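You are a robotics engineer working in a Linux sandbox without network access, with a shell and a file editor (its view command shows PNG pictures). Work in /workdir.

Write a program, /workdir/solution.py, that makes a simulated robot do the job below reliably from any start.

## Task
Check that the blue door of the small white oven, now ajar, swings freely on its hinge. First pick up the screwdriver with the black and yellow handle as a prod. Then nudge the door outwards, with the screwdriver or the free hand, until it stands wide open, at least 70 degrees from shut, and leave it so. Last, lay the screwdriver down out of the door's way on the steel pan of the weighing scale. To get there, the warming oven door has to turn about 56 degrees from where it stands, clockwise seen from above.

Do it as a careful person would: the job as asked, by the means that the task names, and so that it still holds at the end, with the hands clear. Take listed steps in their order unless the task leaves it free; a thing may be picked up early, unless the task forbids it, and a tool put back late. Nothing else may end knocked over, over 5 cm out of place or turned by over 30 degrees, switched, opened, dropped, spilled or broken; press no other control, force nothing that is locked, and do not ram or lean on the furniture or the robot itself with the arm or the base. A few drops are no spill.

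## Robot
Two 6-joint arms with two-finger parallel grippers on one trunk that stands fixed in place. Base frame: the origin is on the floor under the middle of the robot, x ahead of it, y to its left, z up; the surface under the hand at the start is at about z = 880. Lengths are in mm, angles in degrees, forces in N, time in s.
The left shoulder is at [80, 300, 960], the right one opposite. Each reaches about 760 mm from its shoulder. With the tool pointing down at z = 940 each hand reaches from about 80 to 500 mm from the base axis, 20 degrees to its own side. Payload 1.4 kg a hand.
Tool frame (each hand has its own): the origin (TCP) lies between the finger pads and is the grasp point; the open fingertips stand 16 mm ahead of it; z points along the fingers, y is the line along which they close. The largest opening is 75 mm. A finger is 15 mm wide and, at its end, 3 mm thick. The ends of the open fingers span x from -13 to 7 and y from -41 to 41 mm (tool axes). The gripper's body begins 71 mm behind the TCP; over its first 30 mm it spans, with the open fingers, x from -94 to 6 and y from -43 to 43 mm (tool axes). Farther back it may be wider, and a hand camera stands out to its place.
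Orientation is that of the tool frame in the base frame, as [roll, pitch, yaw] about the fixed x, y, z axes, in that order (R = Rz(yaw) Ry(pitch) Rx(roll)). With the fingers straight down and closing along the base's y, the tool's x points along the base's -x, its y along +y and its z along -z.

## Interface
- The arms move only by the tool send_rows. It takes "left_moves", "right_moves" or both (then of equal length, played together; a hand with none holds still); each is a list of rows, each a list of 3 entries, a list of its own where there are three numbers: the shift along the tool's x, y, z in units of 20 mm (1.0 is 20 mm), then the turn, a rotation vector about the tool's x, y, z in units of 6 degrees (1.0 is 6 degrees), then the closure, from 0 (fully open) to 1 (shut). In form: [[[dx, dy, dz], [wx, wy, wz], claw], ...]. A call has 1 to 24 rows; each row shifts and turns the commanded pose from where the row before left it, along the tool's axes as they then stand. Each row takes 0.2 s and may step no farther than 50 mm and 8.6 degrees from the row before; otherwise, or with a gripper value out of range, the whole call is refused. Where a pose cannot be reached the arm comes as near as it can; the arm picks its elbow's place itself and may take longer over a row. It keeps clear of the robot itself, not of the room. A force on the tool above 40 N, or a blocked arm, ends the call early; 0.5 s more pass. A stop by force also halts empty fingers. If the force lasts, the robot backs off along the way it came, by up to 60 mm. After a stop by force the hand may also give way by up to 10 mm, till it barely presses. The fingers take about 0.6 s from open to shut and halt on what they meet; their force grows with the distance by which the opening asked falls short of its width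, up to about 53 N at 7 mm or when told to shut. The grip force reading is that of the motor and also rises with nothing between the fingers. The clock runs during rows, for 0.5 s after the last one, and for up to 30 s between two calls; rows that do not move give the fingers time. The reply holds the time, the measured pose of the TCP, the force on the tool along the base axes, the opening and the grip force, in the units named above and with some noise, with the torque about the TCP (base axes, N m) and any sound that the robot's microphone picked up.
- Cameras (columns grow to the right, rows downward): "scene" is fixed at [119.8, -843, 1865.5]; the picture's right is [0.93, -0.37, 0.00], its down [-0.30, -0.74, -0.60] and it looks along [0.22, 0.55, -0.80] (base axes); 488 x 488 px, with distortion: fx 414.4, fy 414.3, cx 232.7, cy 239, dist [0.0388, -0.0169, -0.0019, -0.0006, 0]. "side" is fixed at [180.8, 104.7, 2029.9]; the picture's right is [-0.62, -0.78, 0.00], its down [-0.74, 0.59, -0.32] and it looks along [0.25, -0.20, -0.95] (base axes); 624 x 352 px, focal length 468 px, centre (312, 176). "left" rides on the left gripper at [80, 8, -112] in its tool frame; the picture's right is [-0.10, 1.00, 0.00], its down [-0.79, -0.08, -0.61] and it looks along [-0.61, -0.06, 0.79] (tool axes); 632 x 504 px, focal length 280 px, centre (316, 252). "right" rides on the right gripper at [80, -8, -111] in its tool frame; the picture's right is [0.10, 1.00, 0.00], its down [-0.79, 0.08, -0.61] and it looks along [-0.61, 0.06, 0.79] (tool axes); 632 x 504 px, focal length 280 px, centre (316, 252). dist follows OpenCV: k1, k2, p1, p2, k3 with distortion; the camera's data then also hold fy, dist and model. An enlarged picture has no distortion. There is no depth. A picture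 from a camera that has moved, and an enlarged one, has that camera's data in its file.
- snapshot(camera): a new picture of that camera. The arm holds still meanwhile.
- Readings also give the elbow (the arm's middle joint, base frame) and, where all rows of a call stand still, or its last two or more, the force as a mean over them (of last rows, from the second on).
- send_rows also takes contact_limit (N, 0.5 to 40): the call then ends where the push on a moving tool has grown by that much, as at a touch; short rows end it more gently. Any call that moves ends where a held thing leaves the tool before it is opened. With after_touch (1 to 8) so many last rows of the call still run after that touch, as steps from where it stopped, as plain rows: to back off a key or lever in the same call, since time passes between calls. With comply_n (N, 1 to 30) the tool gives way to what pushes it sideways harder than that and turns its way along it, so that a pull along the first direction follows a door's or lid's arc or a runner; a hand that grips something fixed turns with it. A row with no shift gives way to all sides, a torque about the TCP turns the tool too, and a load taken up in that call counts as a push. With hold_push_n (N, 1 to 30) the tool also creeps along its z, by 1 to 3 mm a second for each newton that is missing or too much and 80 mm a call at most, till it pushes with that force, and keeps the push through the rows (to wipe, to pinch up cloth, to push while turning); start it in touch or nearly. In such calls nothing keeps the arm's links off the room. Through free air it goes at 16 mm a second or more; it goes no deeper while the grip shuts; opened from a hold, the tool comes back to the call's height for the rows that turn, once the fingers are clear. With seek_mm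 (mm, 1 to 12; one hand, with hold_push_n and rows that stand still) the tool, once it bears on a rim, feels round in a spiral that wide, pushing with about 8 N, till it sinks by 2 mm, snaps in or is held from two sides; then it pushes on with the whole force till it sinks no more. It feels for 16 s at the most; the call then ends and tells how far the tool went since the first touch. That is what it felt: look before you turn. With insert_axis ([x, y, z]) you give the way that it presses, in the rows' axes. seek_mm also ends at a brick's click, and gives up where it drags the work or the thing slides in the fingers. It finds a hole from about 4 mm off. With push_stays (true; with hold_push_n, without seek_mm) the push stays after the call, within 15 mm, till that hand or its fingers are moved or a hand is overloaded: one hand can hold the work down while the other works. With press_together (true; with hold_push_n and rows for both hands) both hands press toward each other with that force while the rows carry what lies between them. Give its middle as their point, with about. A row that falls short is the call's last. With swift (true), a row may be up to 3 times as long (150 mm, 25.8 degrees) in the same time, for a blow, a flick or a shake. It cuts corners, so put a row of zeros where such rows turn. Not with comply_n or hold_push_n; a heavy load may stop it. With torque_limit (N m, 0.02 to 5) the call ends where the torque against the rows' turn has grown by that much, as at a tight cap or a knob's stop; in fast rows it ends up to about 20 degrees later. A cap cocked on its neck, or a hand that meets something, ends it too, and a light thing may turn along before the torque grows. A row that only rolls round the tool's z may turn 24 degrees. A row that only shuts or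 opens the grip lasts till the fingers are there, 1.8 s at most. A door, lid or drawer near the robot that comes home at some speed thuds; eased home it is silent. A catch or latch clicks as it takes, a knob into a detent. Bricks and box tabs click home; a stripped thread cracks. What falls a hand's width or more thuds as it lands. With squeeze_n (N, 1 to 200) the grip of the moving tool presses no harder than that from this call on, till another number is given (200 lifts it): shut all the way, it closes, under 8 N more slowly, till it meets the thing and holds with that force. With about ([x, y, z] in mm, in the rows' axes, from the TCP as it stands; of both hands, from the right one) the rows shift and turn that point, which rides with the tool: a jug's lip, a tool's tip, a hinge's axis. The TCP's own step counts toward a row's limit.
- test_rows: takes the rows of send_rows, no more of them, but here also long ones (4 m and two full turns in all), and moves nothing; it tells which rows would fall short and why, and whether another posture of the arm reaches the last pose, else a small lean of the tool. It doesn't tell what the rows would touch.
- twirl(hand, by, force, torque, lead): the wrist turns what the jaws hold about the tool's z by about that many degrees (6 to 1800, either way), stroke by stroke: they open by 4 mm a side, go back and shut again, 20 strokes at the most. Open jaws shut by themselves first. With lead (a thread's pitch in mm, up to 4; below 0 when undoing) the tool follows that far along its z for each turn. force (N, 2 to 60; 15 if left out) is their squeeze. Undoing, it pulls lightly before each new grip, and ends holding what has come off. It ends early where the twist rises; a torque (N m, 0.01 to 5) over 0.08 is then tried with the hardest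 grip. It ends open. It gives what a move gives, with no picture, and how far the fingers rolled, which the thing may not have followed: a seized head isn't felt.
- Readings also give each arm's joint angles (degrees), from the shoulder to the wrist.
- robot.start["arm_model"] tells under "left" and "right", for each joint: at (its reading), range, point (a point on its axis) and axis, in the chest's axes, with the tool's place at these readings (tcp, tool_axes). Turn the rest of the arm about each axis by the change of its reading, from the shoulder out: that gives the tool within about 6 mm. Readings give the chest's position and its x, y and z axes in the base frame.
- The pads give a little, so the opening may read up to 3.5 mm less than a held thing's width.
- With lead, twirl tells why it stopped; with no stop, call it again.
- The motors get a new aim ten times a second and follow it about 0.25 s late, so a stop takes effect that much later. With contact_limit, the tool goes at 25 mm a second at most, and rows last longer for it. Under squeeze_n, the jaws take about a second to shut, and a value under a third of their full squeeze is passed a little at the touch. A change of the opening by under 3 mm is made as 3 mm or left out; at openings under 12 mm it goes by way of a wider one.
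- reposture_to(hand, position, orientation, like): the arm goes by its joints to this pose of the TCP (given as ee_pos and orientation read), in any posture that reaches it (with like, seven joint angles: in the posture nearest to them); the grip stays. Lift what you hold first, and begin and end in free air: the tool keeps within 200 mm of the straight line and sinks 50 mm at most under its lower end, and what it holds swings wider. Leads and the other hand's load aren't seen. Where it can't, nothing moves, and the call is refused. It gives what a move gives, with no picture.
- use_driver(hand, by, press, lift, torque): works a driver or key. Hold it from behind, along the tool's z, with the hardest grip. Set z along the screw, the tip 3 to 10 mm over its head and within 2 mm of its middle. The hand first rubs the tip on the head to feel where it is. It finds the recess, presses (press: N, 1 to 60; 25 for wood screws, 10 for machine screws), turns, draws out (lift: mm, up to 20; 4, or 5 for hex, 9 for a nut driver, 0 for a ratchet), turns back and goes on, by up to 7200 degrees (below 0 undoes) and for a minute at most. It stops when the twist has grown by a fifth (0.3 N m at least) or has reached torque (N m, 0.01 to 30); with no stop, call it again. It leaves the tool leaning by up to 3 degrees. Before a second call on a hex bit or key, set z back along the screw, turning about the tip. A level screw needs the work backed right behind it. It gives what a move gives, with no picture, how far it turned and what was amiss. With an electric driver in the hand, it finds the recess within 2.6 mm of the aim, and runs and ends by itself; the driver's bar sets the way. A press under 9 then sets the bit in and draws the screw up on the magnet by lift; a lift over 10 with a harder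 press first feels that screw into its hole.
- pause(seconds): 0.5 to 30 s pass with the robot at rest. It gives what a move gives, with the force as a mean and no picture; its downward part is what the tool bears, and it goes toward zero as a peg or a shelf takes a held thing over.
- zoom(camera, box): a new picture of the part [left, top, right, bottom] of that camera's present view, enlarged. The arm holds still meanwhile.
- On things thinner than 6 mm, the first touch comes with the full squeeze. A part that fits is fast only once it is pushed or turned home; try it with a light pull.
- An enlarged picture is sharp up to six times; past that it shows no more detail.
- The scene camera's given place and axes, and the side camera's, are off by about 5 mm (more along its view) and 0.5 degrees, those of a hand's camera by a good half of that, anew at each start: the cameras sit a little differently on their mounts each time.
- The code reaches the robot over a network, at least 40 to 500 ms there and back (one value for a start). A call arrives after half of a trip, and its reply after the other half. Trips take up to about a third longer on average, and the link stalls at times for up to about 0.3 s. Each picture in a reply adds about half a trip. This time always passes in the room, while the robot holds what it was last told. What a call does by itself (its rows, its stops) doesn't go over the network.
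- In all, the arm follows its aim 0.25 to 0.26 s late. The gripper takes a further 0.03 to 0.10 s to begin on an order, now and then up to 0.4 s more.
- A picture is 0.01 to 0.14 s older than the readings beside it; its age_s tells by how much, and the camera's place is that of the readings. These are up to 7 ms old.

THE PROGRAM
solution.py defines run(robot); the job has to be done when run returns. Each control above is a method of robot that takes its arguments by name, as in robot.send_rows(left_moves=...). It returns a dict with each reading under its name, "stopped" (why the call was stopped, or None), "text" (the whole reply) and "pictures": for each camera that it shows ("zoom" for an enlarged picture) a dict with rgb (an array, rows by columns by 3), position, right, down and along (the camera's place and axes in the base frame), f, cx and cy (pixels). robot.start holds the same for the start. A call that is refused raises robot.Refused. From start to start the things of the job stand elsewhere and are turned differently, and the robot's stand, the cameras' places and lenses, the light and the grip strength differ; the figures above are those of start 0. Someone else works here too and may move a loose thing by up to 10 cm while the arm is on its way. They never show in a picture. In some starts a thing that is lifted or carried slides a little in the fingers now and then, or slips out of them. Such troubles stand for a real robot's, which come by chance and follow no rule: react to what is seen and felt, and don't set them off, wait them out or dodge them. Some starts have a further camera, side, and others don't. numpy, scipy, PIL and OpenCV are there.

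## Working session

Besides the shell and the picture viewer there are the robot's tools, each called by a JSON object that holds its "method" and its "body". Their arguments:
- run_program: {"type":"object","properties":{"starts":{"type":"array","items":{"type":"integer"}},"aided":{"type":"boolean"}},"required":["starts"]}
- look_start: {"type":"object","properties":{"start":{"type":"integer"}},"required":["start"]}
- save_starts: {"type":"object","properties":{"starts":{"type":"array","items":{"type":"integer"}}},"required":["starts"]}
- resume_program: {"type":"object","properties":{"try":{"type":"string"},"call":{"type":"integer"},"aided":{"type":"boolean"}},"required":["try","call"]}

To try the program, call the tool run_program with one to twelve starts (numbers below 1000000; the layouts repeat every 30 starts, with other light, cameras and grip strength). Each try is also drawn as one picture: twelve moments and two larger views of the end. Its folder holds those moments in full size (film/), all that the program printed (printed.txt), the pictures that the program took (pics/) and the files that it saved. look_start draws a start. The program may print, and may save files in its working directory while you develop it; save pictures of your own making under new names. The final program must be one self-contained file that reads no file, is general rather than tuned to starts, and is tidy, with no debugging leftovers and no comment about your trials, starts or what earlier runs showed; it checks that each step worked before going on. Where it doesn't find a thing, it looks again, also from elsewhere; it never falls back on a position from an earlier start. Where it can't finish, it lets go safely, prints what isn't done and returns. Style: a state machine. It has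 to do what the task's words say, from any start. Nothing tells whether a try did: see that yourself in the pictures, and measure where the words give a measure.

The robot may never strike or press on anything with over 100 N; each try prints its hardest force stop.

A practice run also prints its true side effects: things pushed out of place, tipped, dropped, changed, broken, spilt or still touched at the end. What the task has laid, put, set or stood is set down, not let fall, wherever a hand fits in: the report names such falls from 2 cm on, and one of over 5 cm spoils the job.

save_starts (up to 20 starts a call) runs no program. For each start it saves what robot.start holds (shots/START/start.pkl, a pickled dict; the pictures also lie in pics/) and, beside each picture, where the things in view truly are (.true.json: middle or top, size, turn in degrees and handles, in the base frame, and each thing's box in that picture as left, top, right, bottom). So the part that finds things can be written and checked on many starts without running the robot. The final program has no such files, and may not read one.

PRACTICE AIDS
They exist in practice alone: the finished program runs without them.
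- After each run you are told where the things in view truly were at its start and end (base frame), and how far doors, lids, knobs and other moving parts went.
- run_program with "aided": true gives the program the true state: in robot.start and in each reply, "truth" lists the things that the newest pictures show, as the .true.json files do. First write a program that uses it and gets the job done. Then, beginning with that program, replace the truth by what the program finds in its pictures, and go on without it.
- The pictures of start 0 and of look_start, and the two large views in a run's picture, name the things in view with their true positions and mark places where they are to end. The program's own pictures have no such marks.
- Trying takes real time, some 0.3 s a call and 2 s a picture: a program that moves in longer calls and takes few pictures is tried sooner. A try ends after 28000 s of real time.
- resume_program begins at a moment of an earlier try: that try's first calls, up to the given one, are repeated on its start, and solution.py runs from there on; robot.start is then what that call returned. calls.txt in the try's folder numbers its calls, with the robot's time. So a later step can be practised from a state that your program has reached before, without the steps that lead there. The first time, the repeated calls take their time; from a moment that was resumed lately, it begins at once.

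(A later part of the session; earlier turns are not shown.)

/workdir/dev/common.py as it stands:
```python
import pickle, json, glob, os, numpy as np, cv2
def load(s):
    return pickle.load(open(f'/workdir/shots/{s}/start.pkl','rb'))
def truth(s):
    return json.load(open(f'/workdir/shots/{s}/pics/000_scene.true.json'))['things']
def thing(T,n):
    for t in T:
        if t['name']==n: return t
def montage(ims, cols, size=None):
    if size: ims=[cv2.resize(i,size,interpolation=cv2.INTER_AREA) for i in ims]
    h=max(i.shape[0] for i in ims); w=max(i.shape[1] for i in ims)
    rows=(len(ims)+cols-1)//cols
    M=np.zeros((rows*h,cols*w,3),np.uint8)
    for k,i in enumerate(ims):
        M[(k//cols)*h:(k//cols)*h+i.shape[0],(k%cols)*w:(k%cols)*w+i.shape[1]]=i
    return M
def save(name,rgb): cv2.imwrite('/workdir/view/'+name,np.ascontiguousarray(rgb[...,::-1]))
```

```bash
cd /workdir/dev; python3 -c "
from common import *
for a in range(0,40,12):
    ims=[]
    for s in range(a,min(a+12,40)):
        im=load(s)['pictures']['scene']['rgb'].copy(); cv2.putText(im,str(s),(5,25),0,0.9,(255,255,0),2); ims.append(im)
    save(f'scene{a}.png',montage(ims,4))
for a in range(0,40,15):
    ims=[]
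    for s in range(a,min(a+15,40)):
        im=load(s)['pictures']['side']['rgb'].copy(); cv2.putText(im,str(s),(5,25),0,0.9,(255,255,0),2); ims.append(im)
    save(f'side{a}.png',montage(ims,3))
for s in range(40):
    d=load(s)
    for c in ['scene','side']:
        p=d['pictures'][c]; print(s,c,p['position'],p['along'],p['f'],p['rgb'].shape,p.get('dist'),p.get('model'))
"
```

```text
0 scene [ 119.8 -843.  1865.5] [ 0.2232  0.5533 -0.8025] 414.4 (488, 488, 3) [ 0.0388 -0.0169 -0.0019 -0.0006  0.    ] radial
0 side [ 180.8  104.7 2029.9] [ 0.2475 -0.1956 -0.9489] 467.7 (352, 624, 3) None None
1 scene [  75.8 -774.8 1849.1] [ 0.3591  0.4749 -0.8035] 390.1 (488, 488, 3) [ 0.0388 -0.0169 -0.0019 -0.0006  0.    ] radial
1 side [ 209.9 -215.5 2067.6] [ 0.235   0.0268 -0.9716] 361.0 (352, 624, 3) None None
2 scene [ 237.7 -823.  1851.4] [ 0.1481  0.5731 -0.806 ] 412.6 (488, 488, 3) [ 0.0388 -0.0169 -0.0019 -0.0006  0.    ] radial
2 side [ 226.6   30.9 2033.8] [ 0.2285 -0.1175 -0.9664] 436.9 (352, 624, 3) None None
3 scene [  77.4 -943.8 1751.9] [ 0.388   0.5819 -0.7147] 415.7 (488, 488, 3) [ 0.0388 -0.0169 -0.0019 -0.0006  0.    ] radial
3 side [ 405.7   36.4 2073.3] [ 0.1211 -0.1866 -0.9749] 358.0 (352, 624, 3) None None
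4 scene [  127.3 -1081.5  1667.6] [ 0.2389  0.736  -0.6334] 464.2 (488, 488, 3) [ 0.0388 -0.0169 -0.0019 -0.0006  0.    ] radial
4 side [ 324.2  -41.8 2101.2] [ 0.0941 -0.1333 -0.9866] 378.6 (352, 624, 3) None None
5 scene [ 230.9  317.2 2002.1] [ 0.2346 -0.1631 -0.9583] 401.3 (488, 488, 3) [ 0.0388 -0.0169 -0.0019 -0.0006  0.    ] radial
5 side [ 908.    71.3 2002.3] [-0.3911  0.0337 -0.9197] 349.6 (352, 624, 3) None None
6 scene [  143.2 -1124.6  1601.2] [ 0.2223  0.7847 -0.5786] 491.8 (488, 488, 3) [ 0.0388 -0.0169 -0.0019 -0.0006  0.    ] radial
6 side [ 138.8   41.  2051.6] [ 0.2353 -0.1922 -0.9527] 483.4 (352, 624, 3) None None
7 scene [   22.1 -1222.6  1978.3] [ 0.3414  0.6438 -0.6848] 574.1 (488, 488, 3) [ 0.0388 -0.0169 -0.0019 -0.0006  0.    ] radial
7 side [ 204.7  -16.9 2063.5] [ 0.2479 -0.1189 -0.9615] 466.7 (352, 624, 3) None None
8 scene [ -546.3 -1601.9  1945.6] [ 0.5098  0.6979 -0.503 ] 678.5 (488, 488, 3) [ 0.0388 -0.0169 -0.0019 -0.0006  0.    ] radial
8 side [ 312.8   59.6 2088.6] [ 0.1104 -0.2072 -0.972 ] 354.5 (352, 624, 3) None None
9 scene [ 142.7 -945.1 1727. ] [ 0.3489  0.6215 -0.7014] 425.3 (488, 488, 3) [ 0.0388 -0.0169 -0.0019 -0.0006  0.    ] radial
9 side [ 232.5 -294.1 2071.9] [ 0.3224  0.116  -0.9395] 444.1 (352, 624, 3) None None
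10 scene [  -38.4 -1153.4  2053.3] [ 0.3307  0.598  -0.7301] 569.5 (488, 488, 3) [ 0.0388 -0.0169 -0.0019 -0.0006  0.    ] radial
10 side [ 192.9   41.9 2060.2] [ 0.1974 -0.1922 -0.9613] 445.2 (352, 624, 3) None None
11 scene [ 174.2  732.1 2020.6] [ 0.2285 -0.6128 -0.7565] 617.3 (488, 488, 3) [ 0.0388 -0.0169 -0.0019 -0.0006  0.    ] radial
11 side [ 188.2   96.9 2016.2] [ 0.2409 -0.2265 -0.9438] 419.6 (352, 624, 3) None None
12 scene [ 124.4  634.7 2108.4] [ 0.2169 -0.5208 -0.8257] 570.3 (488, 488, 3) [ 0.0388 -0.0169 -0.0019 -0.0006  0.    ] radial
12 side [ 418.4   38.5 2031.6] [ 0.0266 -0.1739 -0.9844] 295.3 (352, 624, 3) None None
13 scene [ 264.3  411.5 1849.7] [ 0.2704 -0.5887 -0.7618] 455.1 (488, 488, 3) [ 0.0388 -0.0169 -0.0019 -0.0006  0.    ] radial
13 side [ 756.9  201.3 2316.2] [-0.2108 -0.2955 -0.9318] 440.7 (352, 624, 3) None None
14 scene [ 612.1  362.2 1873. ] [-0.0816 -0.5373 -0.8395] 473.6 (488, 488, 3) [ 0.0388 -0.0169 -0.0019 -0.0006  0.    ] radial
14 side [ 382.9 -231.5 2056.5] [ 0.0953  0.0739 -0.9927] 262.2 (352, 624, 3) None None
15 scene [ -320.1 -1705.3  1964.3] [ 0.3624  0.778  -0.5132] 678.5 (488, 488, 3) [ 0.0388 -0.0169 -0.0019 -0.0006  0.    ] radial
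15 side [ 288.7  112.9 2067.1] [ 0.1488 -0.2693 -0.9515] 425.0 (352, 624, 3) None None
16 scene [ 199.9 -884.3 1865.4] [ 0.2833  0.5292 -0.7998] 396.8 (488, 488, 3) [ 0.0388 -0.0169 -0.0019 -0.0006  0.    ] radial
16 side [ 403.9 -327.5 2115.9] [ 0.0855  0.1001 -0.9913] 283.8 (352, 624, 3) None None
17 scene [ 178.  -920.4 1862.8] [ 0.2654  0.5582 -0.7861] 420.4 (488, 488, 3) [ 0.0388 -0.0169 -0.0019 -0.0006  0.    ] radial
17 side [ 190.8  -12.1 2077.8] [ 0.2657 -0.1695 -0.949 ] 483.6 (352, 624, 3) None None
18 scene [ 189.6  625.7 1579. ] [ 0.3115 -0.706  -0.636 ] 451.9 (488, 488, 3) [ 0.0388 -0.0169 -0.0019 -0.0006  0.    ] radial
18 side [ 287.6  163.1 2000.1] [ 0.1927 -0.2653 -0.9447] 359.1 (352, 624, 3) None None
19 scene [ -226.1 -1309.8  1854.6] [ 0.4075  0.6975 -0.5894] 652.2 (488, 488, 3) [ 0.0388 -0.0169 -0.0019 -0.0006  0.    ] radial
19 side [ 368.9 -486.7 2115.5] [-0.0273  0.2497 -0.9679] 324.6 (352, 624, 3) None None
20 scene [ 188.5 -872.  1728.8] [ 0.1837  0.6507 -0.7368] 405.6 (488, 488, 3) [ 0.0388 -0.0169 -0.0019 -0.0006  0.    ] radial
20 side [ 485.7  125.4 1998.9] [-0.0286 -0.2887 -0.957 ] 298.0 (352, 624, 3) None None
21 scene [ 478.9  400.1 1862.2] [ 0.1008 -0.5516 -0.828 ] 520.1 (488, 488, 3) [ 0.0388 -0.0169 -0.0019 -0.0006  0.    ] radial
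21 side [ 284.1 -327.5 2031.6] [ 0.1949  0.1543 -0.9686] 264.8 (352, 624, 3) None None
22 scene [  109.4 -1084.9  1659.6] [ 0.3228  0.7094 -0.6266] 462.8 (488, 488, 3) [ 0.0388 -0.0169 -0.0019 -0.0006  0.    ] radial
22 side [ 145.7  -40.7 2072.9] [ 0.2586 -0.135  -0.9565] 483.6 (352, 624, 3) None None
23 scene [   67.1 -1100.2  1612.9] [ 0.3736  0.7169 -0.5886] 474.9 (488, 488, 3) [ 0.0388 -0.0169 -0.0019 -0.0006  0.    ] radial
23 side [ 184.4  -11.5 2076.5] [ 0.2376 -0.1281 -0.9629] 483.6 (352, 624, 3) None None
24 scene [ 220.9 -896.7 1957. ] [ 0.111   0.5396 -0.8346] 439.5 (488, 488, 3) [ 0.0388 -0.0169 -0.0019 -0.0006  0.    ] radial
24 side [ 166.6  105.5 2067.7] [ 0.1921 -0.2571 -0.9471] 395.4 (352, 624, 3) None None
25 scene [ -190.8 -1267.5  1813.2] [ 0.4344  0.6925 -0.576 ] 639.8 (488, 488, 3) [ 0.0388 -0.0169 -0.0019 -0.0006  0.    ] radial
25 side [ 311.5  109.5 2045.9] [ 0.1539 -0.2577 -0.9539] 412.5 (352, 624, 3) None None
26 scene [ -570.5 -1633.1  2017. ] [ 0.5052  0.6773 -0.5348] 678.5 (488, 488, 3) [ 0.0388 -0.0169 -0.0019 -0.0006  0.    ] radial
26 side [  31.3  -78.7 2118.9] [ 0.2753 -0.1517 -0.9493] 483.6 (352, 624, 3) None None
27 scene [ 189.1 -972.6 2191. ] [ 0.2264  0.5078 -0.8312] 541.0 (488, 488, 3) [ 0.0388 -0.0169 -0.0019 -0.0006  0.    ] radial
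27 side [ 192.7   88.6 2010.4] [ 0.2881 -0.1832 -0.9399] 465.3 (352, 624, 3) None None
28 scene [ 312.9  465.9 1811.1] [ 0.2406 -0.6509 -0.72  ] 485.2 (488, 488, 3) [ 0.0388 -0.0169 -0.0019 -0.0006  0.    ] radial
28 side [ 332.7 -428.6 2065.8] [ 0.129   0.2004 -0.9712] 275.2 (352, 624, 3) None None
29 scene [ -269.8 -1174.9  1955.7] [ 0.4973  0.5732 -0.6512] 616.9 (488, 488, 3) [ 0.0388 -0.0169 -0.0019 -0.0006  0.    ] radial
29 side [ 292.4 -486.4 2125.4] [ 0.1506  0.1871 -0.9707] 287.0 (352, 624, 3) None None
30 scene [   8.7 -999.2 1663.3] [ 0.3331  0.6914 -0.6411] 450.9 (488, 488, 3) [ 0.0388 -0.0169 -0.0019 -0.0006  0.    ] radial
30 side [ -242.8 -1563.5  2088.5] [ 0.3468  0.7283 -0.5911] 483.6 (352, 624, 3) None None
31 scene [ 200.3  624.5 1580.8] [ 0.286  -0.7162 -0.6366] 421.0 (488, 488, 3) [ 0.0388 -0.0169 -0.0019 -0.0006  0.    ] radial
31 side [ 220.7   44.3 2032.4] [ 0.2042 -0.1753 -0.9631] 454.3 (352, 624, 3) None None
32 scene [ 117.3 -900.  1743.3] [ 0.2894  0.6259 -0.7242] 412.1 (488, 488, 3) [ 0.0388 -0.0169 -0.0019 -0.0006  0.    ] radial
32 side [ 420.3   69.6 2038.9] [ 0.0878 -0.2049 -0.9748] 350.2 (352, 624, 3) None None
33 scene [ -127.2 -1044.9  2058.4] [ 0.4285  0.5256 -0.7349] 560.0 (488, 488, 3) [ 0.0388 -0.0169 -0.0019 -0.0006  0.    ] radial
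33 side [ 349.1 -292.1 2109.3] [ 0.1187  0.078  -0.9899] 296.4 (352, 624, 3) None None
34 scene [ 245.1  574.8 2190.9] [ 0.1785 -0.4956 -0.85  ] 587.7 (488, 488, 3) [ 0.0388 -0.0169 -0.0019 -0.0006  0.    ] radial
34 side [ 141.6  -30.3 2072.5] [ 0.2288 -0.1422 -0.963 ] 483.6 (352, 624, 3) None None
35 scene [ -40.6  522.3 1762.1] [ 0.5622 -0.3678 -0.7407] 508.5 (488, 488, 3) [ 0.0388 -0.0169 -0.0019 -0.0006  0.    ] radial
35 side [  481.6 -1651.6  1461.4] [ 0.0434  0.9701 -0.2388] 483.6 (352, 624, 3) None None
36 scene [  46.5 -947.4 1787. ] [ 0.3557  0.5776 -0.7348] 422.4 (488, 488, 3) [ 0.0388 -0.0169 -0.0019 -0.0006  0.    ] radial
36 side [ 397.6  155.6 2040.1] [ 0.1102 -0.3313 -0.9371] 371.2 (352, 624, 3) None None
37 scene [  163.7 -1069.2  2167.3] [ 0.2319  0.5465 -0.8047] 537.5 (488, 488, 3) [ 0.0388 -0.0169 -0.0019 -0.0006  0.    ] radial
37 side [ 322.2  142.8 2033. ] [ 0.2216 -0.2843 -0.9328] 397.9 (352, 624, 3) None None
38 scene [   55.5 -1216.5  2090.3] [ 0.1958  0.644  -0.7396] 615.4 (488, 488, 3) [ 0.0388 -0.0169 -0.0019 -0.0006  0.    ] radial
38 side [ 601.2   46.6 2052.6] [-0.2292 -0.227  -0.9465] 339.9 (352, 624, 3) None None
39 scene [  -37.3 -1002.4  2090.3] [ 0.3755  0.5247 -0.764 ] 557.6 (488, 488, 3) [ 0.0388 -0.0169 -0.0019 -0.0006  0.    ] radial
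39 side [ 612.4  267.8 2339.6] [-0.0698 -0.3468 -0.9353] 428.9 (352, 624, 3) None None
```

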